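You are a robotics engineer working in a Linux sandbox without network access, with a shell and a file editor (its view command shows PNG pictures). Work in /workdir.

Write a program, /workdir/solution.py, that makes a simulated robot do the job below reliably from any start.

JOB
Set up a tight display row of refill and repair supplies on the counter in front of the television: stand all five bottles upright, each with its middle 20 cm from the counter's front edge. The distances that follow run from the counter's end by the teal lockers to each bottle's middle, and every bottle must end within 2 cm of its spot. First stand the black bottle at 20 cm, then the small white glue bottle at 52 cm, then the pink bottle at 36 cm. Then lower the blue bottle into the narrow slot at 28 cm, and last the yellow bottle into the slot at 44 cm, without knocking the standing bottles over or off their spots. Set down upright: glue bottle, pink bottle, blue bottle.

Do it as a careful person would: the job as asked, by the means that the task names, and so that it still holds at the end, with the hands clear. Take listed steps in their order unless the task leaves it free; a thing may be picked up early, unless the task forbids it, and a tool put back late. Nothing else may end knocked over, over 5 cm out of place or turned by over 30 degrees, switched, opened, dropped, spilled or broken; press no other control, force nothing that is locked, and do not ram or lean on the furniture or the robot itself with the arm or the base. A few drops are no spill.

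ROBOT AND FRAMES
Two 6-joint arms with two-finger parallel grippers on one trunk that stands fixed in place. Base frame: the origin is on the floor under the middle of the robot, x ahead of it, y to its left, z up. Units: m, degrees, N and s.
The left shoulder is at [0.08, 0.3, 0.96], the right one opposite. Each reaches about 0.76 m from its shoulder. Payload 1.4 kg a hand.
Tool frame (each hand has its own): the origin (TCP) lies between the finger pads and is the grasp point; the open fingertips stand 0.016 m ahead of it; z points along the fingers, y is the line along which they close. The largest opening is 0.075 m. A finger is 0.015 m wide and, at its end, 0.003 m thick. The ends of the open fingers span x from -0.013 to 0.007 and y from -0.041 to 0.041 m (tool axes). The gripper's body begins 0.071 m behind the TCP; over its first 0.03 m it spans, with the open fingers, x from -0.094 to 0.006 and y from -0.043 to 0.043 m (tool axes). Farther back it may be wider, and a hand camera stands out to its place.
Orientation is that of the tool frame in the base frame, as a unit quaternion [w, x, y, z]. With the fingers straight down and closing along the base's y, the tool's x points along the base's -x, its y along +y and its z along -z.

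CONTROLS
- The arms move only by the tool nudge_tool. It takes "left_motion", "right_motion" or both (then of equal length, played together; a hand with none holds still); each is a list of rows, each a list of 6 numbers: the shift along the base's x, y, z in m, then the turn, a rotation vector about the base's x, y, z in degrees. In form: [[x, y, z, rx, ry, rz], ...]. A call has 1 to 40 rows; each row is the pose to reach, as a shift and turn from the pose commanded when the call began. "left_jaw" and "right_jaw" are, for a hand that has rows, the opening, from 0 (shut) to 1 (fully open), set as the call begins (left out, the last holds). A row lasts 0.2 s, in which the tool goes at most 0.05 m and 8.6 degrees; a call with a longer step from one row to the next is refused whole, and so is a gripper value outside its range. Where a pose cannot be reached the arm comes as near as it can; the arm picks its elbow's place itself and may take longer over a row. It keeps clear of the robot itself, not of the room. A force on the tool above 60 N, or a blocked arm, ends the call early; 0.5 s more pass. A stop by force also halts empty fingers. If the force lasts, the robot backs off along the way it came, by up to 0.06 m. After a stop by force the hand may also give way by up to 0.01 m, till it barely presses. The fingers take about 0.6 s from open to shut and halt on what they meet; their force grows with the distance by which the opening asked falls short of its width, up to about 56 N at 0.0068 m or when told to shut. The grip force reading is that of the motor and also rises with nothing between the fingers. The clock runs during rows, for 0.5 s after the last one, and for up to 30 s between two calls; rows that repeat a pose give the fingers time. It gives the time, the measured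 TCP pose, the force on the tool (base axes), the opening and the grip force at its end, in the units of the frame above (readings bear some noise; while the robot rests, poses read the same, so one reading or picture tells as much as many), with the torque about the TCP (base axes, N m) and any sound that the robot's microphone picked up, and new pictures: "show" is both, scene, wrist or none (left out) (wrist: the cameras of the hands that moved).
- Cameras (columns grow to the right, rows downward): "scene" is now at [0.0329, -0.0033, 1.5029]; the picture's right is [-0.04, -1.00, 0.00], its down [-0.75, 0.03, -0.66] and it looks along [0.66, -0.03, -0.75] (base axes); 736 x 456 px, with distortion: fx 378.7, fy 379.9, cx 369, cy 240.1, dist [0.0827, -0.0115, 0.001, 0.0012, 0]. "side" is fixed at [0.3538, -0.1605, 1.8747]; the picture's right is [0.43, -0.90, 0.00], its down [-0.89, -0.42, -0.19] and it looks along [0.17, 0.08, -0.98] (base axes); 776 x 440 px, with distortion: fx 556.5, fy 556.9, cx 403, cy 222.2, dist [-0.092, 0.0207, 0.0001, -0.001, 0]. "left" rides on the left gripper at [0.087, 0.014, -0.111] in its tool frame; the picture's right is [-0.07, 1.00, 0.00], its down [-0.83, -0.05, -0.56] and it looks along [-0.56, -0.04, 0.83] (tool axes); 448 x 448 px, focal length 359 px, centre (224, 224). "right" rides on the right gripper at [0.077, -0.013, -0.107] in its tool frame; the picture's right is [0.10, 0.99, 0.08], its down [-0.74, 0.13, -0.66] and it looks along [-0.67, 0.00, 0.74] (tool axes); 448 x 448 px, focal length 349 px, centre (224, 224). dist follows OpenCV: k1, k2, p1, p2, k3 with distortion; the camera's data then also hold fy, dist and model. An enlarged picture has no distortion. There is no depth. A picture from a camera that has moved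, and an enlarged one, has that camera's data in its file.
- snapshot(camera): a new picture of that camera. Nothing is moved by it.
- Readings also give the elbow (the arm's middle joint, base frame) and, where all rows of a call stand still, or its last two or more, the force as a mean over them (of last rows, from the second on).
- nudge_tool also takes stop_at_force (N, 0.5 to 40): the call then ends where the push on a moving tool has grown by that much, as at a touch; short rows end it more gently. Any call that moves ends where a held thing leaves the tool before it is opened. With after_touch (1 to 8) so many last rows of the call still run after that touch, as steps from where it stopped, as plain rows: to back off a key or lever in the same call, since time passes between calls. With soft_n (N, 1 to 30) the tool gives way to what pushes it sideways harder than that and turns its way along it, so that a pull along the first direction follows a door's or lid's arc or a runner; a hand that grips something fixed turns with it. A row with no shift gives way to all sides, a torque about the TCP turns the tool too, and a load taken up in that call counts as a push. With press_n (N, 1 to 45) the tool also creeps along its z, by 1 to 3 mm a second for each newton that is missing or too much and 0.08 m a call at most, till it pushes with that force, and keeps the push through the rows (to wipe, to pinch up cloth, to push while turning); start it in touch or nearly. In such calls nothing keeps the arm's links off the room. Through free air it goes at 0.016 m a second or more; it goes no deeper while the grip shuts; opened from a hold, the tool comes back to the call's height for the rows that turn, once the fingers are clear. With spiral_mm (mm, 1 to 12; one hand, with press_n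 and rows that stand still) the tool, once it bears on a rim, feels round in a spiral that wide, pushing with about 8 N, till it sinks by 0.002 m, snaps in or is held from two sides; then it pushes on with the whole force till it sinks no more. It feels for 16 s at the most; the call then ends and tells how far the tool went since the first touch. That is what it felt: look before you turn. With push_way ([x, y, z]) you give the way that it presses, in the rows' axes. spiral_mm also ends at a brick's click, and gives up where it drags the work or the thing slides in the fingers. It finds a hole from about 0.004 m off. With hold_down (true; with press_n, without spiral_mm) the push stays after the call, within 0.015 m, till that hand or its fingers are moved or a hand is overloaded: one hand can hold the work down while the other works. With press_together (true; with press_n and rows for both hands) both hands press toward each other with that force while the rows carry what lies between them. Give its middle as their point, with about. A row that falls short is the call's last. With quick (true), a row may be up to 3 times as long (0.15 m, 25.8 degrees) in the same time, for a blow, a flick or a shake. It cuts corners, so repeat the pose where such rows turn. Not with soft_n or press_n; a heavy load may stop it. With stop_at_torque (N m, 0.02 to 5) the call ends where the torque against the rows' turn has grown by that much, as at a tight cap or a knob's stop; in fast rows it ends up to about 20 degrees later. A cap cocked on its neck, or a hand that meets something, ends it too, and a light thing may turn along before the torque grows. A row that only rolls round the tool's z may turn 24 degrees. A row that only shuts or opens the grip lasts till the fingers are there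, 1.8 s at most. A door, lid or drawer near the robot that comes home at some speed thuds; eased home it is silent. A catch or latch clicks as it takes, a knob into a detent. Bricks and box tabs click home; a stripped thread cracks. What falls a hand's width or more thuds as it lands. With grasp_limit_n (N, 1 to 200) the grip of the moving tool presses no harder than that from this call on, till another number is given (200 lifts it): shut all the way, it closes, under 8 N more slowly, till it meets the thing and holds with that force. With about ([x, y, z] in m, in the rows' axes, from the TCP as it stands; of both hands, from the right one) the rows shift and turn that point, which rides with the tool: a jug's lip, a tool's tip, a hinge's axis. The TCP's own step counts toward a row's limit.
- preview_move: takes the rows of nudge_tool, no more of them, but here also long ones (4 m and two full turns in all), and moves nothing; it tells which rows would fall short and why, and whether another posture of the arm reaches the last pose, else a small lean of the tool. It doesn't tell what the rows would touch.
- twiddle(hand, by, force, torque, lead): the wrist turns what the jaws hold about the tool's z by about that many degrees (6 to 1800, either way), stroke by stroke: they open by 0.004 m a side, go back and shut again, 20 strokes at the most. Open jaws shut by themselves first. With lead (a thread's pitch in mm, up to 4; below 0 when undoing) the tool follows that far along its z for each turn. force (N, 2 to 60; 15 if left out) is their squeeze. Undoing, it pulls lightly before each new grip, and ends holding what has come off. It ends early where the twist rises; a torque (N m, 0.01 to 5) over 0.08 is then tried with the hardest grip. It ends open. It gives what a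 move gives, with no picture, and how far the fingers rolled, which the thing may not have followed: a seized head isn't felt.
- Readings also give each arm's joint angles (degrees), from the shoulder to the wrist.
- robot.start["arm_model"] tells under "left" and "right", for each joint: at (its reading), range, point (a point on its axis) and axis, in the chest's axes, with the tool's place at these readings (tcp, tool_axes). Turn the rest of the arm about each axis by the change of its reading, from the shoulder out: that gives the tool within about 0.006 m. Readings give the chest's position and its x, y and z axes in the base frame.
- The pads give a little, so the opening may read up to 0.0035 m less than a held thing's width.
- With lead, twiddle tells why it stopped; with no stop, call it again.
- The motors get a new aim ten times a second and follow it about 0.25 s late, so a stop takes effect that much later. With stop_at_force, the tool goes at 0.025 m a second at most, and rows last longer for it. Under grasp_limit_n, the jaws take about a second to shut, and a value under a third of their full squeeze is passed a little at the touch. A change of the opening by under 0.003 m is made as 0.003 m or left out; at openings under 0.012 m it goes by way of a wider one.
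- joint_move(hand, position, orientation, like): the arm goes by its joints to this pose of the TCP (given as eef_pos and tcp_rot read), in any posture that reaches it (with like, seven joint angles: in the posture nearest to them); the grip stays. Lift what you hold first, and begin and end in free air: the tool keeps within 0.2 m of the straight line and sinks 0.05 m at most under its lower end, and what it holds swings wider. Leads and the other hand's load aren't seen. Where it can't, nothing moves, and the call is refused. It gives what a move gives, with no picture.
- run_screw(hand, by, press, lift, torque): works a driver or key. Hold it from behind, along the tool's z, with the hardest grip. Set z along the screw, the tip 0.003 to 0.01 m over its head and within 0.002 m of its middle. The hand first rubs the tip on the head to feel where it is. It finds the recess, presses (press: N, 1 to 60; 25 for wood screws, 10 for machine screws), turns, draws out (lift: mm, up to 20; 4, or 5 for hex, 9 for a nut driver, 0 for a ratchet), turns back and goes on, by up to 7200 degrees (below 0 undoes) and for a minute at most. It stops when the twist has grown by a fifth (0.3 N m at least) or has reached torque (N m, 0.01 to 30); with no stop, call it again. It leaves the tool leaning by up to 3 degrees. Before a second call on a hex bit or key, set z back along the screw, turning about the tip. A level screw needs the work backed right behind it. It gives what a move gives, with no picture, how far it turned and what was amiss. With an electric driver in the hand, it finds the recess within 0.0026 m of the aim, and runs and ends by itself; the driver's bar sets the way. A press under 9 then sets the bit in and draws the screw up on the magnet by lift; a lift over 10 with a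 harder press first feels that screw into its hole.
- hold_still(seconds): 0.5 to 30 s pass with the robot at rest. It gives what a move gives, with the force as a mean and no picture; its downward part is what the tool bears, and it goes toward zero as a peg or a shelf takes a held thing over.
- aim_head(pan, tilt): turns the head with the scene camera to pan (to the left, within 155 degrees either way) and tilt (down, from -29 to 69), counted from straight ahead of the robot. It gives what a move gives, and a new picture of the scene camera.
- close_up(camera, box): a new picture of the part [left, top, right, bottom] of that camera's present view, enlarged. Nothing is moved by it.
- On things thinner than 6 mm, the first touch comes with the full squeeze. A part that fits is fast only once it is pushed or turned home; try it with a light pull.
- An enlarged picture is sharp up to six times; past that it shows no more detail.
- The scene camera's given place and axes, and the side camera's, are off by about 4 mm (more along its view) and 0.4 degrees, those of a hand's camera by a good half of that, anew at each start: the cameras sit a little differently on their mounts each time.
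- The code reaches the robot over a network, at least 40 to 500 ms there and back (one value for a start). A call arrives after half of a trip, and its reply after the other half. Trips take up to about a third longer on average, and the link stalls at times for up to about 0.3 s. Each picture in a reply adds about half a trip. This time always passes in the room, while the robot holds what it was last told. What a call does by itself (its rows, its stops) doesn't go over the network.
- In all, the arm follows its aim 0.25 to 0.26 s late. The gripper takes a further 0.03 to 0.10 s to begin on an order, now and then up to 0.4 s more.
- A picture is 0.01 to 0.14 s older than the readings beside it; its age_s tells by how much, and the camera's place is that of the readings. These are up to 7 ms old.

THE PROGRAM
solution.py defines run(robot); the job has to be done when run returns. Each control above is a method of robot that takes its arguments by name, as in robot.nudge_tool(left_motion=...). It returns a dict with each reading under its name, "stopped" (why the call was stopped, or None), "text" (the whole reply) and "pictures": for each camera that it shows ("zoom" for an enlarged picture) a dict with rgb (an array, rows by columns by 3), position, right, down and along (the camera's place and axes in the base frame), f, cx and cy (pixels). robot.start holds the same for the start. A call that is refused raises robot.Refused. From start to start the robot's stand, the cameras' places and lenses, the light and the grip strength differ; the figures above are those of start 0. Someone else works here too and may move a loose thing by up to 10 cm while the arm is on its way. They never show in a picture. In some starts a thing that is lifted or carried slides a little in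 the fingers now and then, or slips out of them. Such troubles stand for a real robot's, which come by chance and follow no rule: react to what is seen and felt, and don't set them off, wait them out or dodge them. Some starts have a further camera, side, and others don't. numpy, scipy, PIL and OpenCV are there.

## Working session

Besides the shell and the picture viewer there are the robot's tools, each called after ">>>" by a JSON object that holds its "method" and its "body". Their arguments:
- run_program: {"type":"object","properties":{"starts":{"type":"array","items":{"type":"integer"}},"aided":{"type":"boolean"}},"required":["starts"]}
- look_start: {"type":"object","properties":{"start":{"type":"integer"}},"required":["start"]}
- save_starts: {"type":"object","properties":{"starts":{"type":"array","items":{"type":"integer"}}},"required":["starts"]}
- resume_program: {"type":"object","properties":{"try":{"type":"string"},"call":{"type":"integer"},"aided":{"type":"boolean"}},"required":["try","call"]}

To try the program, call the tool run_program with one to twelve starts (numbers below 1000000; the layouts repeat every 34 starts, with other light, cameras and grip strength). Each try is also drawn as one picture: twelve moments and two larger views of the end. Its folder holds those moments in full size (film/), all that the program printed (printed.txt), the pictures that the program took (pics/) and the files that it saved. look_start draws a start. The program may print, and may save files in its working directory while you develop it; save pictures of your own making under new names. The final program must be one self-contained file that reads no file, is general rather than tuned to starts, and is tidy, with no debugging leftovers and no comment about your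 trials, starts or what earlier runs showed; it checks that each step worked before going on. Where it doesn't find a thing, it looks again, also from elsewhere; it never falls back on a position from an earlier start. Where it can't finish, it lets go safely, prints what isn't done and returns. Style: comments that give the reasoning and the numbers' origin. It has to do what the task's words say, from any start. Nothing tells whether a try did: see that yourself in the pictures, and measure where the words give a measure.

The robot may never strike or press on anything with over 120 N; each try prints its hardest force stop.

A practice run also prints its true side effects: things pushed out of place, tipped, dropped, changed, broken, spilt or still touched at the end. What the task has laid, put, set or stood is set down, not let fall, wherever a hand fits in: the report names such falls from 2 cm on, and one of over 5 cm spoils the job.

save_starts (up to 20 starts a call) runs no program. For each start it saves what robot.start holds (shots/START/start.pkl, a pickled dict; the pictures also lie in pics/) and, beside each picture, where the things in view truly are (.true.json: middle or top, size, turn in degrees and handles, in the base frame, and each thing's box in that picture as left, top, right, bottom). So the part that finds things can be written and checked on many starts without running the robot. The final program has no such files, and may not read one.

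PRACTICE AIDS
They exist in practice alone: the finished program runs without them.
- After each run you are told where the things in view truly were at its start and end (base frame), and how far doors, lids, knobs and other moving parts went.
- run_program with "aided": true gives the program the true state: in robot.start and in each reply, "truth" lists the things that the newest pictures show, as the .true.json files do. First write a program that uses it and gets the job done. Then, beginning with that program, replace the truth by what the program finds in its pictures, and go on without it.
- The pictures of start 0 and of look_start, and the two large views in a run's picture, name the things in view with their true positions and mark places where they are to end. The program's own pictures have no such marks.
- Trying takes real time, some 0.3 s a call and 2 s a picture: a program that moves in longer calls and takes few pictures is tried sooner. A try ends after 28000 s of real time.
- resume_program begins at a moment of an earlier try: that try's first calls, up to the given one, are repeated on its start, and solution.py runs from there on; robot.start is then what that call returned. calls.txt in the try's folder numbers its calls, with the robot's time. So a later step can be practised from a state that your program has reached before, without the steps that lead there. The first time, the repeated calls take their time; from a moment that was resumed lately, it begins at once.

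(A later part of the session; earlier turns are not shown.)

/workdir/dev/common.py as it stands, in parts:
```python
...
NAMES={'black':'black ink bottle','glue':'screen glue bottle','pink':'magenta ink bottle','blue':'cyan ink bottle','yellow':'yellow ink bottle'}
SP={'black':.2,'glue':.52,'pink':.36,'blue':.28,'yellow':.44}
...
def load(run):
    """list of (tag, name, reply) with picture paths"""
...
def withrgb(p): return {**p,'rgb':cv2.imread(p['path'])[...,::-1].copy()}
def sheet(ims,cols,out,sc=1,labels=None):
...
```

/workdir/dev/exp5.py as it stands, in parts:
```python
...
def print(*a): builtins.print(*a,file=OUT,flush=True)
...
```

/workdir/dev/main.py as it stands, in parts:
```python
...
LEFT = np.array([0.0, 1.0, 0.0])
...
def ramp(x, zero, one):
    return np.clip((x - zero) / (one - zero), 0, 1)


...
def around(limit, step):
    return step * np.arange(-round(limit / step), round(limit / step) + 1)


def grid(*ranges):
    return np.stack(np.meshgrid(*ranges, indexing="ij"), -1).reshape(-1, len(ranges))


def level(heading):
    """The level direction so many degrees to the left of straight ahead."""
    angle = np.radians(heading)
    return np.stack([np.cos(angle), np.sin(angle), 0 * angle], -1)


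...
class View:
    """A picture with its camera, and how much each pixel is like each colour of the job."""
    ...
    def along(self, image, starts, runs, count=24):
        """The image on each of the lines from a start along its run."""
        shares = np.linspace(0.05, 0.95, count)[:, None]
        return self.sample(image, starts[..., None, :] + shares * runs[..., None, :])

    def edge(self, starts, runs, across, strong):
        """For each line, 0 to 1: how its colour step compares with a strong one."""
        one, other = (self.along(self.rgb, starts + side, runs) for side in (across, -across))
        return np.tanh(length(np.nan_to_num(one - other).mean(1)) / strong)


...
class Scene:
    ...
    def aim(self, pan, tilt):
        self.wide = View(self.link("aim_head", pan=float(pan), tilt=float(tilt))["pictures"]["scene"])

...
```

>>> {"method": "run_program", "body": {"starts": [110,121,139,141,142,147,148,149,150,154,156,160], "aided": true}}

```text
start 110: the program ran to its end; ended at 200 s after 126 calls; force stops 0; side effects: none; picture: runs/012_start110/film.png
truly, at the start (base frame, m): black ink bottle middle [0.53, -0.108, 0.943], turned 102.0 degrees; demo counter top top [0.802, 0.783, 0.884], turned -93.0 degrees; screen glue bottle middle [0.531, 0.118, 0.93], turned 75.0 degrees; magenta ink bottle middle [0.516, 0.005, 0.943], turned 74.0 degrees; cyan ink bottle middle [0.537, -0.239, 0.943], turned 103.0 degrees; yellow ink bottle middle [0.574, 0.249, 0.943], turned 80.0 degrees; AA battery pack middle [0.623, 0.425, 0.894], turned -88.0 degrees; demo counter speaker left door middle [0.514, 0.324, 0.472], turned to 0.0 degrees (shut 0.0, open 110.0)
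truly, at the end (base frame, m): black ink bottle middle [0.657, -0.15, 0.943], turned 78.0 degrees; demo counter top top [0.802, 0.783, 0.884], turned -93.0 degrees; screen glue bottle middle [0.681, 0.176, 0.93], turned 96.0 degrees; magenta ink bottle middle [0.665, 0.008, 0.943], turned 77.0 degrees; cyan ink bottle middle [0.66, -0.073, 0.943], turned 101.0 degrees; yellow ink bottle middle [0.672, 0.091, 0.943], turned 65.0 degrees; AA battery pack middle [0.623, 0.425, 0.894], turned -88.0 degrees
truly, parts that move: demo counter speaker left door turns from 0 (shut) to 110 (open) degrees: 0 at the start, 0 to 0 on the way, 0 at the end; television power switch turns from 0 (shut) to 50 (open) degrees: -0 at the start, -0 to -0 on the way, -0 at the end; media box power switch turns from 0 (shut) to 50 (open) degrees: 0 at the start, 0 to 0 on the way, 0 at the end; media box next channel key slides from 0 (shut) to 2 (open) mm: -0 at the start, -0 to -0 on the way, -0 at the end
All five bottles stand on their spots.

start 121: the program ran to its end; ended at 214 s after 138 calls; force stops 0; side effects: none; picture: runs/012_start121/film.png
truly, at the start (base frame, m): black ink bottle middle [0.549, -0.102, 0.946], turned 99.0 degrees; screen glue bottle middle [0.542, 0.135, 0.935], turned 109.0 degrees; magenta ink bottle middle [0.548, 0.002, 0.946], turned 77.0 degrees; cyan ink bottle middle [0.594, -0.221, 0.946], turned 112.0 degrees; yellow ink bottle middle [0.552, 0.259, 0.946], turned 98.0 degrees; AA battery pack middle [0.58, 0.469, 0.899], turned -142.0 degrees; demo counter speaker left door middle [0.5, 0.322, 0.477], turned to 0.0 degrees (shut 0.0, open 110.0)
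truly, at the end (base frame, m): black ink bottle middle [0.706, -0.14, 0.946], turned 75.0 degrees; demo counter top top [0.729, 0.813, 0.889], turned -86.0 degrees; screen glue bottle middle [0.678, 0.178, 0.935], turned 127.0 degrees; magenta ink bottle middle [0.688, 0.018, 0.946], turned 81.0 degrees; cyan ink bottle middle [0.7, -0.062, 0.946], turned 112.0 degrees; yellow ink bottle middle [0.681, 0.098, 0.946], turned 86.0 degrees; AA battery pack middle [0.58, 0.469, 0.899], turned -142.0 degrees; phone case pack middle [0.576, 0.792, 0.898], turned -44.0 degrees
truly, parts that move: demo counter speaker left door turns from 0 (shut) to 110 (open) degrees: 0 at the start, 0 to 0 on the way, 0 at the end; television power switch turns from 0 (shut) to 50 (open) degrees: -0 at the start, -0 to -0 on the way, -0 at the end; media box power switch turns from 0 (shut) to 50 (open) degrees: 0 at the start, 0 to 0 on the way, 0 at the end; media box next channel key slides from 0 (shut) to 2 (open) mm: -0 at the start, -0 to -0 on the way, -0 at the end
All five bottles stand on their spots.

start 139: the program ran to its end; ended at 237 s after 167 calls; force stops 0; side effects: none; picture: runs/012_start139/film.png
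truly, at the start (base frame, m): black ink bottle middle [0.477, -0.232, 0.949], turned 72.0 degrees; demo counter top top [0.796, 0.661, 0.885], turned -95.0 degrees; screen glue bottle middle [0.506, 0.024, 0.936], turned 89.0 degrees; magenta ink bottle middle [0.508, -0.102, 0.949], turned 70.0 degrees; cyan ink bottle middle [0.492, -0.35, 0.949], turned 81.0 degrees; yellow ink bottle middle [0.549, 0.124, 0.949], turned 100.0 degrees; AA battery pack middle [0.571, 0.37, 0.895], turned -156.0 degrees; phone case pack middle [0.662, 0.646, 0.894], turned 82.0 degrees; demo counter speaker left door middle [0.497, 0.209, 0.474], turned to 0.0 degrees (shut 0.0, open 110.0); demo counter speaker right door middle [0.458, -0.238, 0.474], turned to 0.0 degrees (shut 0.0, open 110.0)
truly, at the end (base frame, m): black ink bottle middle [0.625, -0.274, 0.949], turned 55.0 degrees; demo counter top top [0.796, 0.661, 0.885], turned -95.0 degrees; screen glue bottle middle [0.656, 0.047, 0.936], turned 89.0 degrees; magenta ink bottle middle [0.637, -0.115, 0.949], turned 69.0 degrees; cyan ink bottle middle [0.635, -0.201, 0.949], turned 80.0 degrees; yellow ink bottle middle [0.644, -0.039, 0.949], turned 83.0 degrees; AA battery pack middle [0.571, 0.37, 0.895], turned -156.0 degrees; phone case pack middle [0.662, 0.646, 0.894], turned 82.0 degrees
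truly, parts that move: demo counter speaker left door turns from 0 (shut) to 110 (open) degrees: 0 at the start, 0 to 0 on the way, 0 at the end; demo counter speaker right door turns from 0 (shut) to 110 (open) degrees: 0 at the start, 0 to 0 on the way, 0 at the end; television power switch turns from 0 (shut) to 50 (open) degrees: -0 at the start, -0 to -0 on the way, -0 at the end; media box power switch turns from 0 (shut) to 50 (open) degrees: 0 at the start, 0 to 0 on the way, 0 at the end; media box next channel key slides from 0 (shut) to 2 (open) mm: -0 at the start, -0 to -0 on the way, -0 at the end
Looking again: the right arm stopped: stopped in row 6 (right hand): the held thing left the tool; the commanded pose is now the measured one.
All five bottles stand on their spots.

start 141: the program ran to its end; ended at 239 s after 133 calls; force stops 0; side effects: none; picture: runs/012_start141/film.png
truly, at the start (base frame, m): black ink bottle middle [0.522, -0.105, 0.947], turned 101.0 degrees; demo counter top top [0.71, 0.807, 0.889], turned -88.0 degrees; screen glue bottle middle [0.517, 0.126, 0.935], turned 101.0 degrees; magenta ink bottle middle [0.497, 0.017, 0.947], turned 107.0 degrees; cyan ink bottle middle [0.549, -0.232, 0.947], turned 111.0 degrees; yellow ink bottle middle [0.509, 0.24, 0.947], turned 84.0 degrees; AA battery pack middle [0.602, 0.508, 0.899], turned -122.0 degrees; demo counter speaker left door middle [0.467, 0.323, 0.477], turned to 0.0 degrees (shut 0.0, open 110.0)
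truly, at the end (base frame, m): black ink bottle middle [0.653, -0.149, 0.947], turned 67.0 degrees; demo counter top top [0.71, 0.807, 0.889], turned -88.0 degrees; screen glue bottle middle [0.64, 0.166, 0.935], turned 125.0 degrees; magenta ink bottle middle [0.647, 0.01, 0.947], turned 110.0 degrees; cyan ink bottle middle [0.652, -0.065, 0.947], turned 107.0 degrees; yellow ink bottle middle [0.645, 0.09, 0.947], turned 75.0 degrees; phone case pack middle [0.54, 0.733, 0.898], turned -142.0 degrees; AA battery pack middle [0.602, 0.508, 0.899], turned -122.0 degrees
truly, parts that move: demo counter speaker left door turns from 0 (shut) to 110 (open) degrees: 0 at the start, 0 to 0 on the way, 0 at the end; television power switch turns from 0 (shut) to 50 (open) degrees: -0 at the start, -0 to -0 on the way, -0 at the end; media box power switch turns from 0 (shut) to 50 (open) degrees: 0 at the start, 0 to 0 on the way, 0 at the end; media box next channel key slides from 0 (shut) to 2 (open) mm: -0 at the start, -0 to -0 on the way, -0 at the end
All five bottles stand on their spots.

start 142: the program ran to its end; ended at 189 s after 130 calls; force stops 0; side effects: none; picture: runs/012_start142/film.png
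truly, at the start (base frame, m): black ink bottle middle [0.538, -0.104, 0.946], turned 108.0 degrees; demo counter top top [0.733, 0.814, 0.887], turned -87.0 degrees; screen glue bottle middle [0.534, 0.147, 0.934], turned 79.0 degrees; magenta ink bottle middle [0.552, 0.002, 0.946], turned 107.0 degrees; cyan ink bottle middle [0.566, -0.233, 0.946], turned 108.0 degrees; yellow ink bottle middle [0.54, 0.263, 0.946], turned 94.0 degrees; AA battery pack middle [0.595, 0.434, 0.897], turned -95.0 degrees; demo counter speaker left door middle [0.498, 0.326, 0.475], turned to 0.0 degrees (shut 0.0, open 110.0)
truly, at the end (base frame, m): black ink bottle middle [0.696, -0.14, 0.946], turned 87.0 degrees; demo counter top top [0.733, 0.814, 0.887], turned -87.0 degrees; screen glue bottle middle [0.677, 0.173, 0.934], turned 94.0 degrees; magenta ink bottle middle [0.681, 0.018, 0.946], turned 110.0 degrees; cyan ink bottle middle [0.691, -0.064, 0.946], turned 108.0 degrees; yellow ink bottle middle [0.681, 0.091, 0.946], turned 79.0 degrees; AA battery pack middle [0.595, 0.434, 0.897], turned -95.0 degrees; phone case pack middle [0.609, 0.712, 0.896], turned -136.0 degrees
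truly, parts that move: demo counter speaker left door turns from 0 (shut) to 110 (open) degrees: 0 at the start, 0 to 0 on the way, 0 at the end; television power switch turns from 0 (shut) to 50 (open) degrees: -0 at the start, -0 to -0 on the way, -0 at the end; media box power switch turns from 0 (shut) to 50 (open) degrees: 0 at the start, 0 to 0 on the way, 0 at the end; media box next channel key slides from 0 (shut) to 2 (open) mm: -0 at the start, -0 to -0 on the way, -0 at the end
All five bottles stand on their spots.

start 147: the program ran to its end; ended at 195 s after 134 calls; force stops 0; side effects: none; picture: runs/012_start147/film.png
truly, at the start (base frame, m): black ink bottle middle [0.526, -0.023, 0.944], turned 90.0 degrees; demo counter top top [0.816, 0.88, 0.884], turned -94.0 degrees; screen glue bottle middle [0.525, 0.239, 0.932], turned 68.0 degrees; magenta ink bottle middle [0.534, 0.117, 0.944], turned 103.0 degrees; cyan ink bottle middle [0.52, -0.14, 0.944], turned 78.0 degrees; yellow ink bottle middle [0.578, 0.345, 0.944], turned 99.0 degrees; AA battery pack middle [0.668, 0.567, 0.894], turned -91.0 degrees; demo counter speaker left door middle [0.521, 0.425, 0.472], turned to 0.0 degrees (shut 0.0, open 110.0)
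truly, at the end (base frame, m): black ink bottle middle [0.657, -0.061, 0.944], turned 84.0 degrees; demo counter top top [0.816, 0.88, 0.884], turned -94.0 degrees; screen glue bottle middle [0.682, 0.253, 0.932], turned 82.0 degrees; magenta ink bottle middle [0.666, 0.096, 0.944], turned 106.0 degrees; cyan ink bottle middle [0.66, 0.018, 0.944], turned 97.0 degrees; yellow ink bottle middle [0.675, 0.173, 0.944], turned 79.0 degrees; AA battery pack middle [0.668, 0.567, 0.894], turned -91.0 degrees
truly, parts that move: demo counter speaker left door turns from 0 (shut) to 110 (open) degrees: 0 at the start, 0 to 0 on the way, 0 at the end; television power switch turns from 0 (shut) to 50 (open) degrees: -0 at the start, -0 to -0 on the way, -0 at the end; media box power switch turns from 0 (shut) to 50 (open) degrees: 0 at the start, 0 to 0 on the way, 0 at the end; media box next channel key slides from 0 (shut) to 2 (open) mm: -0 at the start, -0 to -0 on the way, -0 at the end
All five bottles stand on their spots.

start 148: the program ran to its end; ended at 185 s after 126 calls; force stops 0; side effects: none; picture: runs/012_start148/film.png
truly, at the start (base frame, m): black ink bottle middle [0.551, 0.011, 0.941], turned 99.0 degrees; demo counter top top [0.834, 0.896, 0.882], turned -94.0 degrees; screen glue bottle middle [0.555, 0.241, 0.929], turned 87.0 degrees; magenta ink bottle middle [0.566, 0.122, 0.941], turned 101.0 degrees; cyan ink bottle middle [0.553, -0.13, 0.941], turned 69.0 degrees; yellow ink bottle middle [0.576, 0.353, 0.941], turned 102.0 degrees; AA battery pack middle [0.65, 0.648, 0.892], turned -82.0 degrees
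truly, at the end (base frame, m): black ink bottle middle [0.682, -0.048, 0.941], turned 93.0 degrees; demo counter top top [0.834, 0.896, 0.882], turned -94.0 degrees; screen glue bottle middle [0.705, 0.272, 0.929], turned 102.0 degrees; magenta ink bottle middle [0.69, 0.115, 0.941], turned 104.0 degrees; cyan ink bottle middle [0.688, 0.03, 0.941], turned 86.0 degrees; yellow ink bottle middle [0.698, 0.195, 0.941], turned 83.0 degrees; AA battery pack middle [0.65, 0.648, 0.892], turned -82.0 degrees
truly, parts that move: television power switch turns from 0 (shut) to 50 (open) degrees: -0 at the start, -0 to -0 on the way, -0 at the end; media box power switch turns from 0 (shut) to 50 (open) degrees: 0 at the start, 0 to 0 on the way, 0 at the end
All five bottles stand on their spots.

start 149: the program ran to its end; ended at 219 s after 142 calls; force stops 0; side effects: none; picture: runs/012_start149/film.png
truly, at the start (base frame, m): black ink bottle middle [0.511, -0.171, 0.947], turned 108.0 degrees; demo counter top top [0.694, 0.746, 0.886], turned -86.0 degrees; screen glue bottle middle [0.499, 0.064, 0.934], turned 101.0 degrees; magenta ink bottle middle [0.521, -0.056, 0.947], turned 78.0 degrees; cyan ink bottle middle [0.547, -0.309, 0.947], turned 108.0 degrees; yellow ink bottle middle [0.521, 0.195, 0.947], turned 107.0 degrees; AA battery pack middle [0.576, 0.404, 0.896], turned -46.0 degrees; phone case pack middle [0.542, 0.646, 0.895], turned -108.0 degrees; demo counter speaker left door middle [0.465, 0.254, 0.474], turned to 0.0 degrees (shut 0.0, open 110.0); media box power switch middle [0.778, 0.481, 0.934], turned to 0.0 degrees (shut 0.0, open 50.0); demo counter speaker right door middle [0.495, -0.194,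 0.474], turned to 0.0 degrees (shut 0.0, open 110.0); media box next channel key middle [0.772, 0.54, 0.927], slid to -0.0 (shut 0.0, open 0.002)
truly, at the end (base frame, m): black ink bottle middle [0.667, -0.198, 0.947], turned 93.0 degrees; demo counter top top [0.694, 0.746, 0.886], turned -86.0 degrees; screen glue bottle middle [0.646, 0.119, 0.934], turned 126.0 degrees; magenta ink bottle middle [0.655, -0.045, 0.947], turned 75.0 degrees; cyan ink bottle middle [0.663, -0.12, 0.947], turned 111.0 degrees; yellow ink bottle middle [0.65, 0.036, 0.947], turned 98.0 degrees; phone case pack middle [0.542, 0.646, 0.895], turned -108.0 degrees; AA battery pack middle [0.576, 0.404, 0.896], turned -46.0 degrees
truly, parts that move: demo counter speaker left door turns from 0 (shut) to 110 (open) degrees: 0 at the start, 0 to 0 on the way, 0 at the end; media box power switch turns from 0 (shut) to 50 (open) degrees: 0 at the start, 0 to 0 on the way, 0 at the end; demo counter speaker right door turns from 0 (shut) to 110 (open) degrees: 0 at the start, 0 to 0 on the way, 0 at the end; media box next channel key slides from 0 (shut) to 2 (open) mm: -0 at the start, -0 to -0 on the way, -0 at the end; television power switch turns from 0 (shut) to 50 (open) degrees: -0 at the start, -0 to -0 on the way, -0 at the end
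All five bottles stand on their spots.

start 150: the program ran to its end; ended at 283 s after 153 calls; force stops 0; side effects: none; picture: runs/012_start150/film.png
truly, at the start (base frame, m): black ink bottle middle [0.541, 0.102, 0.947], turned 84.0 degrees; demo counter top top [0.709, 1.021, 0.889], turned -86.0 degrees; screen glue bottle middle [0.536, 0.332, 0.935], turned 106.0 degrees; magenta ink bottle middle [0.54, 0.226, 0.947], turned 108.0 degrees; cyan ink bottle middle [0.585, -0.026, 0.947], turned 92.0 degrees; yellow ink bottle middle [0.54, 0.469, 0.947], turned 82.0 degrees; speaker box middle [0.612, 0.253, 0.532], turned -85.0 degrees
truly, at the end (base frame, m): black ink bottle middle [0.691, 0.066, 0.947], turned 81.0 degrees; demo counter top top [0.709, 1.021, 0.889], turned -86.0 degrees; screen glue bottle middle [0.671, 0.38, 0.935], turned 108.0 degrees; magenta ink bottle middle [0.678, 0.224, 0.947], turned 108.0 degrees; cyan ink bottle middle [0.686, 0.142, 0.947], turned 110.0 degrees; yellow ink bottle middle [0.673, 0.303, 0.947], turned 64.0 degrees; AA battery pack middle [0.565, 0.734, 0.899], turned 40.0 degrees
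truly, parts that move: television power switch turns from 0 (shut) to 50 (open) degrees: -0 at the start, -0 to -0 on the way, -0 at the end; media box power switch turns from 0 (shut) to 50 (open) degrees: 0 at the start, 0 to 0 on the way, 0 at the end; media box next channel key slides from 0 (shut) to 2 (open) mm: -0 at the start, -0 to -0 on the way, -0 at the end
Looking again: the left arm stopped: stopped in row 6 (left hand): the held thing left the tool; the commanded pose is now the measured one.
All five bottles stand on their spots.

start 154: the program ran to its end; ended at 193 s after 136 calls; force stops 0; side effects: none; picture: runs/012_start154/film.png
truly, at the start (base frame, m): black ink bottle middle [0.557, -0.132, 0.943], turned 74.0 degrees; demo counter top top [0.758, 0.79, 0.879], turned -89.0 degrees; screen glue bottle middle [0.538, 0.129, 0.93], turned 84.0 degrees; magenta ink bottle middle [0.537, 0.002, 0.943], turned 104.0 degrees; cyan ink bottle middle [0.561, -0.249, 0.943], turned 89.0 degrees; yellow ink bottle middle [0.556, 0.222, 0.943], turned 89.0 degrees; AA battery pack middle [0.612, 0.54, 0.889], turned -127.0 degrees; demo counter speaker left door middle [0.508, 0.31, 0.467], turned to 0.0 degrees (shut 0.0, open 110.0)
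truly, at the end (base frame, m): black ink bottle middle [0.69, -0.163, 0.943], turned 47.0 degrees; demo counter top top [0.758, 0.79, 0.879], turned -89.0 degrees; screen glue bottle middle [0.68, 0.153, 0.93], turned 109.0 degrees; magenta ink bottle middle [0.683, -0.006, 0.943], turned 107.0 degrees; cyan ink bottle middle [0.69, -0.084, 0.943], turned 86.0 degrees; yellow ink bottle middle [0.687, 0.071, 0.943], turned 74.0 degrees; AA battery pack middle [0.612, 0.54, 0.889], turned -127.0 degrees; phone case pack middle [0.62, 0.74, 0.888], turned -28.0 degrees
truly, parts that move: demo counter speaker left door turns from 0 (shut) to 110 (open) degrees: 0 at the start, 0 to 0 on the way, 0 at the end; television power switch turns from 0 (shut) to 50 (open) degrees: -0 at the start, -0 to -0 on the way, -0 at the end; media box power switch turns from 0 (shut) to 50 (open) degrees: 0 at the start, 0 to 0 on the way, 0 at the end
All five bottles stand on their spots.

start 156: the program ran to its end; ended at 245 s after 138 calls; force stops 0; side effects: none; picture: runs/012_start156/film.png
truly, at the start (base frame, m): black ink bottle middle [0.552, -0.013, 0.938], turned 97.0 degrees; demo counter top top [0.872, 0.882, 0.876], turned -96.0 degrees; screen glue bottle middle [0.563, 0.248, 0.925], turned 89.0 degrees; magenta ink bottle middle [0.575, 0.125, 0.938], turned 102.0 degrees; cyan ink bottle middle [0.56, -0.114, 0.938], turned 102.0 degrees; yellow ink bottle middle [0.613, 0.348, 0.938], turned 66.0 degrees; AA battery pack middle [0.657, 0.558, 0.885], turned -129.0 degrees
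truly, at the end (base frame, m): black ink bottle middle [0.69, -0.053, 0.938], turned 88.0 degrees; demo counter top top [0.872, 0.882, 0.876], turned -96.0 degrees; screen glue bottle middle [0.715, 0.255, 0.925], turned 102.0 degrees; magenta ink bottle middle [0.701, 0.101, 0.938], turned 102.0 degrees; cyan ink bottle middle [0.696, 0.029, 0.938], turned 122.0 degrees; yellow ink bottle middle [0.708, 0.174, 0.938], turned 49.0 degrees; AA battery pack middle [0.657, 0.558, 0.885], turned -129.0 degrees
truly, parts that move: television power switch turns from 0 (shut) to 50 (open) degrees: -0 at the start, -0 to -0 on the way, -0 at the end; media box power switch turns from 0 (shut) to 50 (open) degrees: 0 at the start, 0 to 0 on the way, 0 at the end; media box next channel key slides from 0 (shut) to 2 (open) mm: -0 at the start, -0 to -0 on the way, -0 at the end
All five bottles stand on their spots.

start 160: the program ran to its end; ended at 241 s after 156 calls; force stops 0; side effects: none; picture: runs/012_start160/film.png
truly, at the start (base frame, m): black ink bottle middle [0.551, -0.063, 0.932], turned 97.0 degrees; demo counter top top [0.744, 0.871, 0.873], turned -88.0 degrees; screen glue bottle middle [0.547, 0.196, 0.919], turned 96.0 degrees; magenta ink bottle middle [0.555, 0.065, 0.932], turned 105.0 degrees; cyan ink bottle middle [0.592, -0.167, 0.932], turned 88.0 degrees; yellow ink bottle middle [0.569, 0.318, 0.932], turned 97.0 degrees; AA battery pack middle [0.603, 0.492, 0.883], turned -66.0 degrees; demo counter speaker left door middle [0.505, 0.385, 0.461], turned to 0.0 degrees (shut 0.0, open 110.0)
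truly, at the end (base frame, m): black ink bottle middle [0.701, -0.067, 0.932], turned 70.0 degrees; demo counter top top [0.744, 0.871, 0.873], turned -88.0 degrees; screen glue bottle middle [0.684, 0.252, 0.919], turned 124.0 degrees; magenta ink bottle middle [0.686, 0.081, 0.932], turned 108.0 degrees; cyan ink bottle middle [0.685, 0.001, 0.932], turned 111.0 degrees; yellow ink bottle middle [0.689, 0.168, 0.932], turned 76.0 degrees; AA battery pack middle [0.603, 0.492, 0.883], turned -66.0 degrees
truly, parts that move: demo counter speaker left door turns from 0 (shut) to 110 (open) degrees: 0 at the start, 0 to 0 on the way, 0 at the end; television power switch turns from 0 (shut) to 50 (open) degrees: -0 at the start, -0 to -0 on the way, -0 at the end; media box power switch turns from 0 (shut) to 50 (open) degrees: 0 at the start, 0 to 0 on the way, 0 at the end; media box next channel key slides from 0 (shut) to 2 (open) mm: -0 at the start, -0 to -0 on the way, -0 at the end
All five bottles stand on their spots.
```

```bash
cd /workdir/dev && python ev.py ../runs/012*; python dec.py ../runs/012* | tail -12; python - <<'E'
import re,glob,numpy as np
from common import SP
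for run in sorted(glob.glob('../runs/012*')):
    out=open(run+'/out.txt').read(); o=run[-3:]; segs=out.split('| PLAN ')
    for prev,seg in zip(segs,segs[1:]):
        m=re.search(r'slot (\[.*\])',seg); n=seg.split()[0]
        if m:
            U=lambda n,t:float(re.findall(r'(?:survey|start) \| locate '+n+r' .*\[ *(\S+)',t)[-1])-SP[n]*1e3
            nb={'blue':('black','pink'),'yellow':('pink','glue')}.get(n,())
            g=np.clip(sum(U(x,prev) for x in nb)/2,-5,5)
            o+=f' | {n} {m.group(1)} {re.findall(r"via . sight .* (0.[0-9]+) .(?=[- 0-9.]*] .[- 0-9.]*]$)",seg,re.M)} res {U(n,seg)-g:.1f}'
    print(o)
E
```

```text
 110 L8   10,  0  17,  5   8, -1   7, -1  12,  1 max 17.7 tilt 2,1,1,2,2 meas.err 3,2 6,-0 blaR gluL pinL bluR yelL
 121 L19   0,  6  -0, -1  -1, -1  -1,  5  -0, -3 max  6.4 tilt 2,1,2,4,3 meas.err 2,1 1,-2 blaR gluL pinL bluR yelL
 139 L3    4, -1   6,  3   3, -3  -3,  3  -0, -2 max  6.9 tilt 3,2,3,3,3 meas.err 1,-0 1,-1 blaR gluR pinR pinR bluR yelL pink leave | SETBACK the right arm the held thing 
 141 L5   -3,  0  -8, -2  -4, -0   0,  2  -4,  0 max  8.4 tilt 2,1,2,2,2 meas.err -1,-1 -1,-1 blaR gluL pinL bluR yelL
 142 L6   -1,  4  -7,  1  -2, -3  -5,  3  -9,  1 max  9.4 tilt 2,1,2,2,2 meas.err -2,-1 -5,-1 blaR gluL pinL bluR yelL
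 147 L11  -0,  3  -5,  4  -3,  0  -1,  0  -6,  3 max  6.8 tilt 1,1,1,3,2 meas.err -2,-0 -4,-2 blaL gluL pinL bluL yelL
 148 L12  -2,  4  -1,  5   1,  1  -4,  5   1,  3 max  6.3? tilt 2,2,2,3,2 meas.err 1,3 0,1 blaL gluL pinL bluL yelL
 149 L13  10,  1   8,  1   3, -1   8,  2   4, -1 max  9.9 tilt 3,1,2,1,2 meas.err 3,1 5,-0 blaR gluL pinR bluR yelL
 150 L14  -1,  5  -7,  7  -3,  3  -5,  6  -4,  4 max 10.0? tilt 2,2,2,2,2 meas.err -1,6 -2,2 blaL blaL gluL pinL bluL yelL black leave | SETBACK the left arm the held thing 
 154 L18  -1,  1  -5, -2  -4, -3  -2,  3  -7,  3 max  7.9 tilt 1,1,1,2,2 meas.err -0,-2 -4,-3 blaR gluL pinL bluR yelL
 156 L20   1,  7 -10, -1  -5,  2   3,  4 -11,  1 max 11.3? tilt 2,1,2,2,1 meas.err -3,-2 -7,-4 blaL gluL pinL bluL yelL
 160 L24  15,  6  14,  3   3, -3   3, -7  10,  4 max 15.9 tilt 2,2,2,2,2 meas.err 2,2 5,3 blaR gluL pinL bluL yelL yelL
mean [[2.5, 3.1], [0.0, 1.9], [-0.3, -0.7], [0.1, 2.0], [-1.3, 1.3]] sd [[5.6, 2.6], [8.7, 2.9], [3.9, 1.9], [4.3, 3.4], [6.9, 2.3]]
110 blar:-1+8 glul:4+4 pinl:2+1 blur:-1-1 yell:2-2
121 blar:-4+1 glul:-1-2 pinl:-1-3 blur:-3-1 yell:1+0
139 blar:1+1 glur:-2+0 pinr:1+1 blur:1-3 yell:0-3
141 blar:-2+4 glul:0-5 pinl:-1-2 blur:1+3 yell:2+1
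142 blar:-4+3 glul:1-1 pinl:-1+0 blur:-1-1 yell:-0-2
147 blal:-1-1 glul:-0-0 pinl:3-3 blul:0-3 yell:-1+1
148 blal:-0-2 glul:-1-1 pinl:-2-1 blul:1-2 yell:-1-1
149 blar:0+4 glul:-1+2 pinr:-1+2 blur:1+1 yell:0-1
150 blal:-2+0 glul:-1-1 pinl:2-2 blul:-0-0 yell:-1+1
154 blar:-3+4 glul:4-1 pinl:1-2 blur:-2+2 yell:0-1
156 blal:0+6 glul:-1-0 pinl:2-2 blul:1+2 yell:-4-0
160 blar:1+5 glul:1+2 pinl:0-2 blul:2-2 yell:5+4 yell:1-1
110 | blue [2.6 0.4] ['0.76', '0.4'] res -2.7 | yellow [-2.1] ['0.42', '0.67'] res 0.9
121 | blue [3.] ['0.42', '0.62'] res -1.9 | yellow [-1.8  3.4] ['0.82', '0.82'] res 0.7
139 | blue [3.4] ['0.35', '0.59'] res -5.9 | yellow [3.6] ['0.46', '0.61'] res -5.0
141 | blue [-2.8] ['0.43', '0.56'] res 3.2 | yellow [ -4.3 -11.6] ['0.57', '0.59'] res 1.9
142 | blue [-1.6] ['0.5', '0.58'] res -4.1 | yellow [2.1 4. ] ['0.51'] res -3.9
147 | blue [0.6] ['0.45', '0.9'] res -1.4 | yellow [-2.9  0.6] ['0.98', '0.75'] res -0.3
148 | blue [2.6 0.8] ['0.69', '0.65'] res -2.5 | yellow [-2.1  2.5] ['0.87', '0.73'] res 0.8
149 | blue [8.8] ['0.42', '0.57'] res 0.8 | yellow [0.3 0. ] ['0.96', '0.67'] res -0.7
150 | blue [3.6 0.7] ['0.53', '0.4'] res -3.9 | yellow [-4.1 -0.2] ['0.53', '0.4'] res 1.2
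154 | blue [9.] ['0.49', '0.6'] res 0.2 | yellow [-0.9] ['0.86', '0.48'] res -2.4
156 | blue [] ['0.29', '0.42'] res 4.7 | yellow [1.3] ['0.55', '0.44'] res -4.4
160 | blue [1.6] ['0.61', '0.87'] res -4.5 | yellow [-6.1 -4.7] ['0.2', '0.83'] res 7.1
```

```bash
cd /workdir/dev && python replay.py ../runs/009* ../runs/010* ../runs/011_start133 $(ls -d ../runs/012* | grep -v -E "110|121")
```

```text
  16 end 0.90 -0.37 5.00 0.61 | end 0.84 -0.002 -0.100 0.58 | corner 0.62 0.40 0.038 0.036 0.22 0.030 | front 0.85 0.25 0.40 || [-0. -0.] [-0. -1.]
  21 end 0.91 -0.37 -7.00 0.63 | end 0.92 0.001 -0.050 0.53 | corner 0.84 0.82 0.106 0.035 0.111 0.029 | front 0.76 0.20 -0.050 || [-1.  0.] [-1. -0.]?
  43 end 0.98 -0.37 4.00 0.65 | end 0.93 -0.001 -0.200 0.66 | corner 0.96 0.63 0.030 0.035 0.026 0.042 | front 1.00 0.33 -0.38 || [0. 1.] [ 0. -2.]
   7 end 0.84 -0.35 5.00 0.68 | end 0.82 -0.001 -0.150 0.55 | corner 0.73 0.50 0.032 0.035 0.036 0.029 | front 0.83 0.21 -0.050 || [-1.  2.] [-1.  2.]?
 103 end 0.95 -0.37 7.00 0.60 | end 0.95 0.003 -0.25 0.65 | corner 0.89 0.57 0.015 0.035 0.009 0.044 | front 1.00 0.32 0.000 || [ 0. -0.] [0. 0.]
 104 end 0.66 -0.36 -1.00 0.64 | end 0.63 0.004 -0.35 0.34 | corner 0.94 0.65 0.077 0.036 0.081 0.030 | front 0.85 0.22 -0.100 || [0. 4.] [0. 2.]?
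 106 end 0.92 -0.35 1.00 0.54 | end 0.89 0.002 -0.35 0.68 | corner 0.87 0.55 0.064 0.034 0.059 0.042 | front 0.96 0.28 -0.150 || [0. 1.] [0. 0.]
 110 end 0.87 -0.36 -3.00 0.61 | end 0.87 0.001 0.050 0.56 | corner 0.88 0.59 0.086 0.036 0.082 0.042 | front 0.98 0.31 -0.25 || [-1.  2.] [-1.  1.]
 112 end 0.92 -0.34 1.00 0.61 | end 0.91 -0.002 0.150 0.78 | corner 0.74 0.51 0.057 0.034 0.052 0.040 | front 0.90 0.26 -0.22 || [-3.  2.] [-3.  1.]
 117 end 0.78 -0.35 3.00 0.60 | end 0.76 -0.001 -0.050 0.46 | corner 0.90 0.59 0.043 0.036 0.038 0.042 | front 1.00 0.33 0.000 || [0. 1.] [0. 1.]
 119 end 0.89 -0.35 5.00 0.51 | end 0.85 0.004 -0.55 0.55 | corner 0.81 0.51 0.032 0.035 0.025 0.047 | front 0.88 0.24 -0.20 || [-1.  1.] [-1. -0.]
 121 end 0.85 -0.36 4.00 0.54 | end 0.89 0.004 -0.45 0.61 | corner 0.87 0.56 0.036 0.035 0.032 0.041 | front 0.99 0.27 -0.38 || [-2. -1.] [-2.  1.]
 124 end 0.97 -0.37 -3.00 0.62 | end 0.94 0.001 0.100 0.57 | corner 0.82 0.54 0.075 0.035 0.080 0.029 | front 0.98 0.29 0.075 || [-0. -2.] [-0. -2.]
 125 end 0.89 -0.34 1.00 0.57 | end 0.88 -0.001 -0.150 0.60 | corner 0.77 0.49 0.064 0.034 0.059 0.041 | front 0.95 0.29 -0.40 || [-2.  1.] [-2. -1.]
 127 end 0.95 -0.37 7.00 0.64 | end 0.94 0.003 -0.70 0.65 | corner 0.87 0.54 0.021 0.035 0.026 0.028 | front 1.00 0.29 -0.125 || [-1. -1.] [-1.  0.]
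 132 end 0.96 -0.36 6.00 0.54 | end 0.93 0.002 -0.40 0.61 | corner 0.85 0.56 0.049 0.037 0.043 0.045 | front 1.00 0.31 0.075 || [-0. -1.] [-0. -0.]
 133 end 0.81 -0.35 -4.00 0.56 | end 0.74 0.001 -0.050 0.51 | corner 0.84 0.54 0.079 0.035 0.075 0.041 | front 1.00 0.27 0.025 || [-1.  1.] [-1.  1.]?
 139 end 0.92 -0.36 -5.00 0.58 | end 0.90 -0.001 0.100 0.62 | corner 0.79 0.53 0.095 0.036 0.091 0.042 | front 0.85 0.22 -0.45 || [-2. -0.] [-2.  0.]
 141 end 0.98 -0.38 2.00 0.63 | end 0.93 0.000 -0.150 0.70 | corner 0.82 0.57 0.053 0.036 0.058 0.029 | front 0.95 0.38 -0.075 || [-0.  0.] [-0. -0.]
 142 end 0.93 -0.36 3.00 0.54 | end 0.87 0.001 -0.150 0.58 | corner 0.82 0.53 0.034 0.036 0.028 0.046 | front 0.82 0.23 -0.050 || [ 0. -0.] [ 0. -0.]
 147 end 0.87 -0.37 -4.00 0.60 | end 0.79 0.002 -0.30 0.40 | corner 0.95 0.67 0.085 0.036 0.089 0.029 | front 0.98 0.25 0.125 || [ 1. -1.] [ 1. -1.]
 148 end 0.83 -0.35 -4.00 0.64 | end 0.79 -0.001 0.30 0.44 | corner 0.89 0.66 0.086 0.036 0.090 0.029 | front 0.75 0.21 -0.20 || [-1. -2.] [-1. -1.]?
 149 end 0.90 -0.37 5.00 0.52 | end 0.87 0.005 -0.95 0.57 | corner 0.85 0.58 0.043 0.036 0.039 0.042 | front 0.82 0.29 -0.45 || [-1.  1.] [-1.  1.]
 150 end 0.82 -0.38 5.00 0.64 | end 0.74 0.004 -0.80 0.40 | corner 0.95 0.66 0.033 0.036 0.037 0.029 | front 0.92 0.27 0.050 || [ 1. -6.] [ 1. -4.]?
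 154 end 0.90 -0.37 1.00 0.53 | end 0.88 0.002 -0.25 0.54 | corner 0.82 0.57 0.069 0.036 0.065 0.043 | front 0.76 0.24 -0.150 || [-1.  0.] [-1.  1.]
 156 end 0.74 -0.36 -6.00 0.56 | end 0.70 -0.001 0.45 0.29 | corner 0.96 0.65 0.100 0.035 0.104 0.029 | front 0.99 0.30 -0.025 || [-0.  0.] [-0. -0.]?
 160 end 0.79 -0.35 3.00 0.61 | end 0.77 0.001 -0.050 0.47 | corner 0.84 0.54 0.045 0.035 0.049 0.029 | front 0.98 0.20 -0.28 || [-0.  1.] [-0.  0.]
```

View /workdir/dev/a.png

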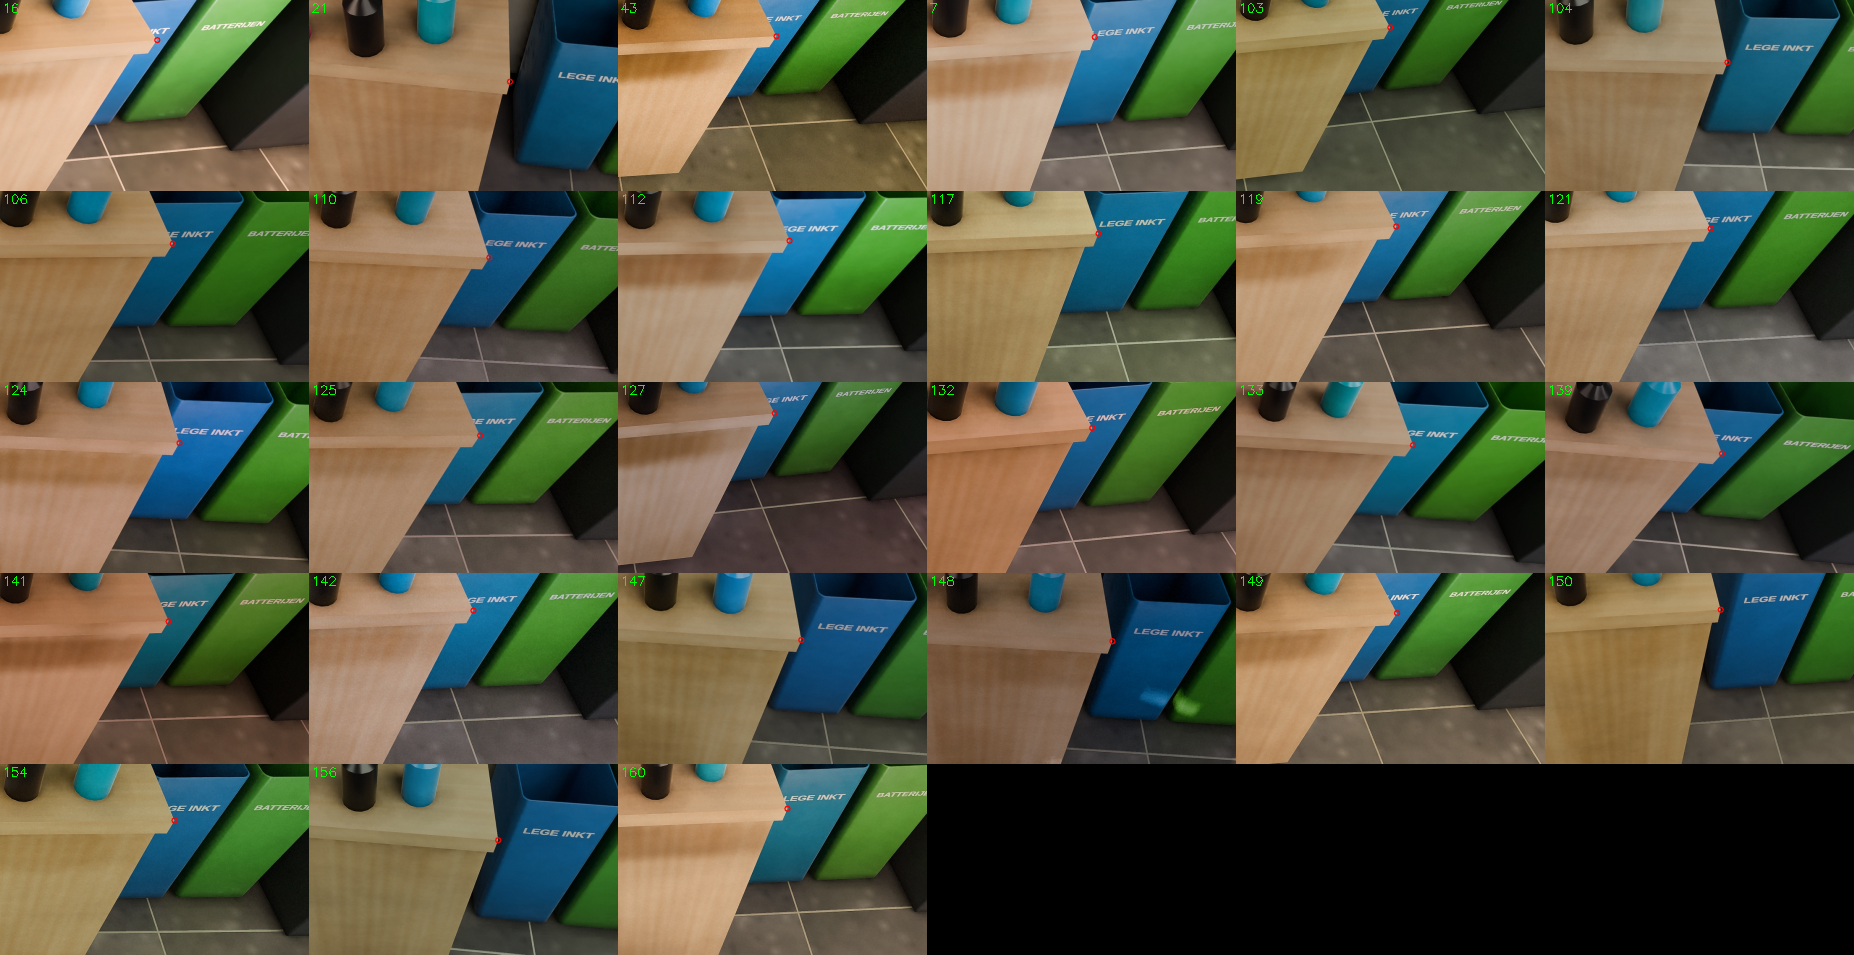

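```bash
cd /workdir/dev && cat > endt.py <<'E'
import sys,re
from common import *
from main import *
res=[]
for run in sys.argv[1:]:
    log=load(run); r=[r for t,n,r in log if n=='aim_head'][0]; view=View(withrgb(r['pictures']['scene']))
    T={t['name']:t for t in r['truth']}; F=np.array([T[N]['centre'] for N in NAMES.values()]); F[:,2]=.88; start=np.median(F,0)
    shift, turn = grid(-np.arange(0, 0.7, 0.003), around(20, 1)).T
    starts, ways = start + shift[:, None] * LEFT, level(turn); row=[]
    for strong,right in((.15,0),(.08,0),(.15,1),(.08,1)):
        score=0
        for piece in (starts + a * ways for a in (0, 0.08, 0.16, 0.24, 0.32)):
            wood = np.nan_to_num(view.along(view.likeness["wood"], piece + 0.015 * LEFT, 0.08 * ways, 6))
            score += view.edge(piece, 0.08 * ways, 0.004 * LEFT, strong) * ramp(wood.mean(1), 0, 0.5) / 5
        if right: score*=starts[:,1]<F[:,1].min()-.02
        b=score.argmax(); a=(score*(abs(shift-shift[b])>.016)).argmax(); row+=[score[b],score[b]-score[a],shift[a]]
    res.append(row); print(run[-3:],np.round(row,2))
print(np.min(res,0))
E
python endt.py ../runs/009* ../runs/010_start{104,117,110} ../runs/011_start133 ../runs/012_start{148,150,156,160}
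```

```text
t16 [ 0.92  0.29 -0.4   0.99  0.22 -0.4   0.92  0.29 -0.4   0.99  0.22 -0.4 ]
t21 [ 0.91  0.32 -0.06  0.99  0.27 -0.05  0.91  0.43 -0.38  0.99  0.31 -0.38]
t43 [ 0.98  0.32 -0.38  1.    0.25 -0.38  0.98  0.32 -0.38  1.    0.25 -0.38]
rt7 [ 0.84  0.17 -0.1   0.95  0.04 -0.36  0.84  0.27 -0.37  0.95  0.04 -0.36]
104 [ 0.65  0.03 -0.07  0.81  0.07 -0.07  0.65  0.17 -0.34  0.81  0.21 -0.34]
117 [ 0.78  0.19 -0.08  0.89  0.18 -0.07  0.78  0.35 -0.37  0.89  0.36 -0.33]
110 [ 0.87  0.26 -0.09  0.96  0.21 -0.38  0.87  0.28 -0.38  0.96  0.21 -0.38]
133 [ 0.82  0.27 -0.18  0.93  0.27 -0.18  0.82  0.38 -0.36  0.93  0.33 -0.36]
148 [ 0.82  0.2  -0.06  0.95  0.18 -0.06  0.82  0.33 -0.37  0.95  0.22 -0.37]
150 [ 0.82  0.21 -0.08  0.93  0.17 -0.08  0.82  0.31 -0.35  0.93  0.26 -0.39]
156 [ 0.74  0.18 -0.1   0.9   0.18 -0.1   0.74  0.35 -0.39  0.9   0.28 -0.39]
160 [ 0.79  0.22 -0.36  0.9   0.18 -0.36  0.79  0.22 -0.36  0.9   0.18 -0.36]
[ 0.6549  0.0272 -0.396   0.8149  0.0368 -0.396   0.6549  0.1676 -0.396   0.8149  0.0368 -0.396 ]
```

```bash
cd /workdir/dev && cat > stats.py <<'E'
import sys,re,numpy as np
D={}
for run in sys.argv[1:]:
    out=open(run+'/out.txt').read(); s=run.split('start')[1]
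    for st,n,a,b in re.findall(r'(far|pre) \| sight (\w+) (\S+) (\S+)',out): D.setdefault((st,n),[]).append((float(a),float(b),s))
    for st,n,a,b in re.findall(r'(survey|start) \| locate (\w+) (\S+) (\S+)',out): D.setdefault(('head',n),[]).append((float(a),float(b),s))
for k,v in sorted(D.items()): print(*k,len(v),'score',[f'{a}@{s}' for a,b,s in sorted(v)[:3]],'share',[f'{b}@{s}' for a,b,s in sorted(v,key=lambda x:x[1])[:3]])
E
python stats.py ../runs/009* ../runs/010* ../runs/011_start133 $(ls -d ../runs/012* | grep -v -E "110|121"); grep -h "far | locate" ../runs/012*/out.txt | awk '{print $1==$5?"target":"other", ($6>0.55&&$7>0.55)?"seen":"hidden"}' | sort | uniq -c
```

```text
far black 29 score ['0.6@141', '0.63@139', '0.65@133'] share ['0.57@117', '0.6@110', '0.6@141']
far blue 45 score ['0.9@7', '0.91@133', '0.94@139'] share ['0.8@121', '0.8@125', '0.8@127']
far glue 30 score ['0.73@16', '0.77@43', '0.78@117'] share ['0.73@16', '0.82@112', '0.84@117']
far pink 29 score ['0.98@7', '0.98@160', '0.99@127'] share ['0.76@132', '0.8@147', '0.81@121']
far yellow 29 score ['0.81@16', '0.89@7', '0.9@160'] share ['0.78@106', '0.8@103', '0.8@154']
head black 189 score ['0.63@133', '0.86@132', '0.88@124'] share ['0.73@7', '0.73@104', '0.73@104']
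head blue 189 score ['0.57@133', '0.89@21', '0.9@132'] share ['0.69@132', '0.72@133', '0.73@139']
head glue 189 score ['0.85@133', '0.88@121', '0.89@121'] share ['0.7@21', '0.77@148', '0.81@150']
head pink 189 score ['0.84@21', '0.84@133', '0.87@154'] share ['0.69@104', '0.71@124', '0.72@104']
head yellow 189 score ['0.73@132', '0.78@43', '0.79@43'] share ['0.69@21', '0.73@117', '0.73@150']
pre black 29 score ['0.63@141', '0.67@149', '0.67@121'] share ['0.54@132', '0.55@141', '0.65@43']
pre blue 45 score ['0.83@7', '0.85@132', '0.9@156'] share ['0.68@132', '0.7@7', '0.79@127']
pre glue 30 score ['0.82@117', '0.83@127', '0.84@16'] share ['0.83@16', '0.86@117', '0.88@127']
pre pink 29 score ['0.88@156', '0.91@7', '0.93@141'] share ['0.76@156', '0.77@7', '0.81@124']
pre yellow 29 score ['0.77@7', '0.91@141', '0.91@110'] share ['0.71@7', '0.83@154', '0.84@43']
     15 other hidden
    237 other seen
     11 target hidden
     52 target seen
```

```bash
cd /workdir/dev && grep -h "wide" ../runs/011_start133/out.txt ../runs/009_start21/out.txt ../runs/010_start132/out.txt; grep "start | locate" ../runs/011_start133/out.txt; grep -h "sight black" ../runs/012_start141/out.txt ../runs/010_start{132,117}/out.txt ../runs/012_start139/out.txt | grep -v via; python - <<'E'
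from common import *
ims=[];lab=[]
for run in ['012_start141','010_start132','010_start117','012_start139']:
    for i,(tag,name,r) in enumerate(load('../runs/'+run)):
        if tag in('black far','black pre') and name=='snapshot':
            for p in r['pictures'].values(): ims.append(withrgb(p)['rgb']);lab.append(run[-3:]+tag)
sheet(ims,4,'a.png',.8,lab)
E
```

```text
start | wide [0.64, 0.82, 0.8, 0.83, 0.94]
start | wide [0.94, 0.93, 0.94, 0.99, 0.81]
start | wide [0.86, 0.91, 0.91, 0.96, 0.75]
start | locate black 0.63 0.81 0.891 0.4 [224.3  58.2]
start | locate glue 0.85 0.87 0.886 0.6 [465.9  50.8]
start | locate pink 0.84 0.87 0.899 0.3 [340.5  69.3]
start | locate blue 0.57 0.72 0.888 0.0 [112.8  73.9]
start | locate yellow 0.83 0.91 0.899 0.2 [586.1  70.7]
black far | sight black 0.6 0.6 [  8.1   5.8 -17. ] [-2.5  2.4  0.2]
black pre | sight black 0.63 0.55 [-6.5 -0.9  6.1] [-0.9  2.1  0.1]
black far | sight black 0.65 0.66 [ 4.   5.8 -7.9] [-1.5  2.3  0. ]
black pre | sight black 0.72 0.54 [-2.5  0.4  6.2] [-1.7  2.8  0.1]
black far | sight black 0.67 0.57 [ 7.6  3.4 -5.2] [-1.   1.8  0. ]
black pre | sight black 0.71 0.7 [-8.5 -4.7  1.4] [-0.4 -1.9  0.1]
black far | sight black 0.63 0.7 [ 2.4 -5.3 21.2] [5.4 0.2 0. ]
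black pre | sight black 0.71 0.7 [-2.   3.3 -1.8] [ 1.5 -2.3  0.1]
```

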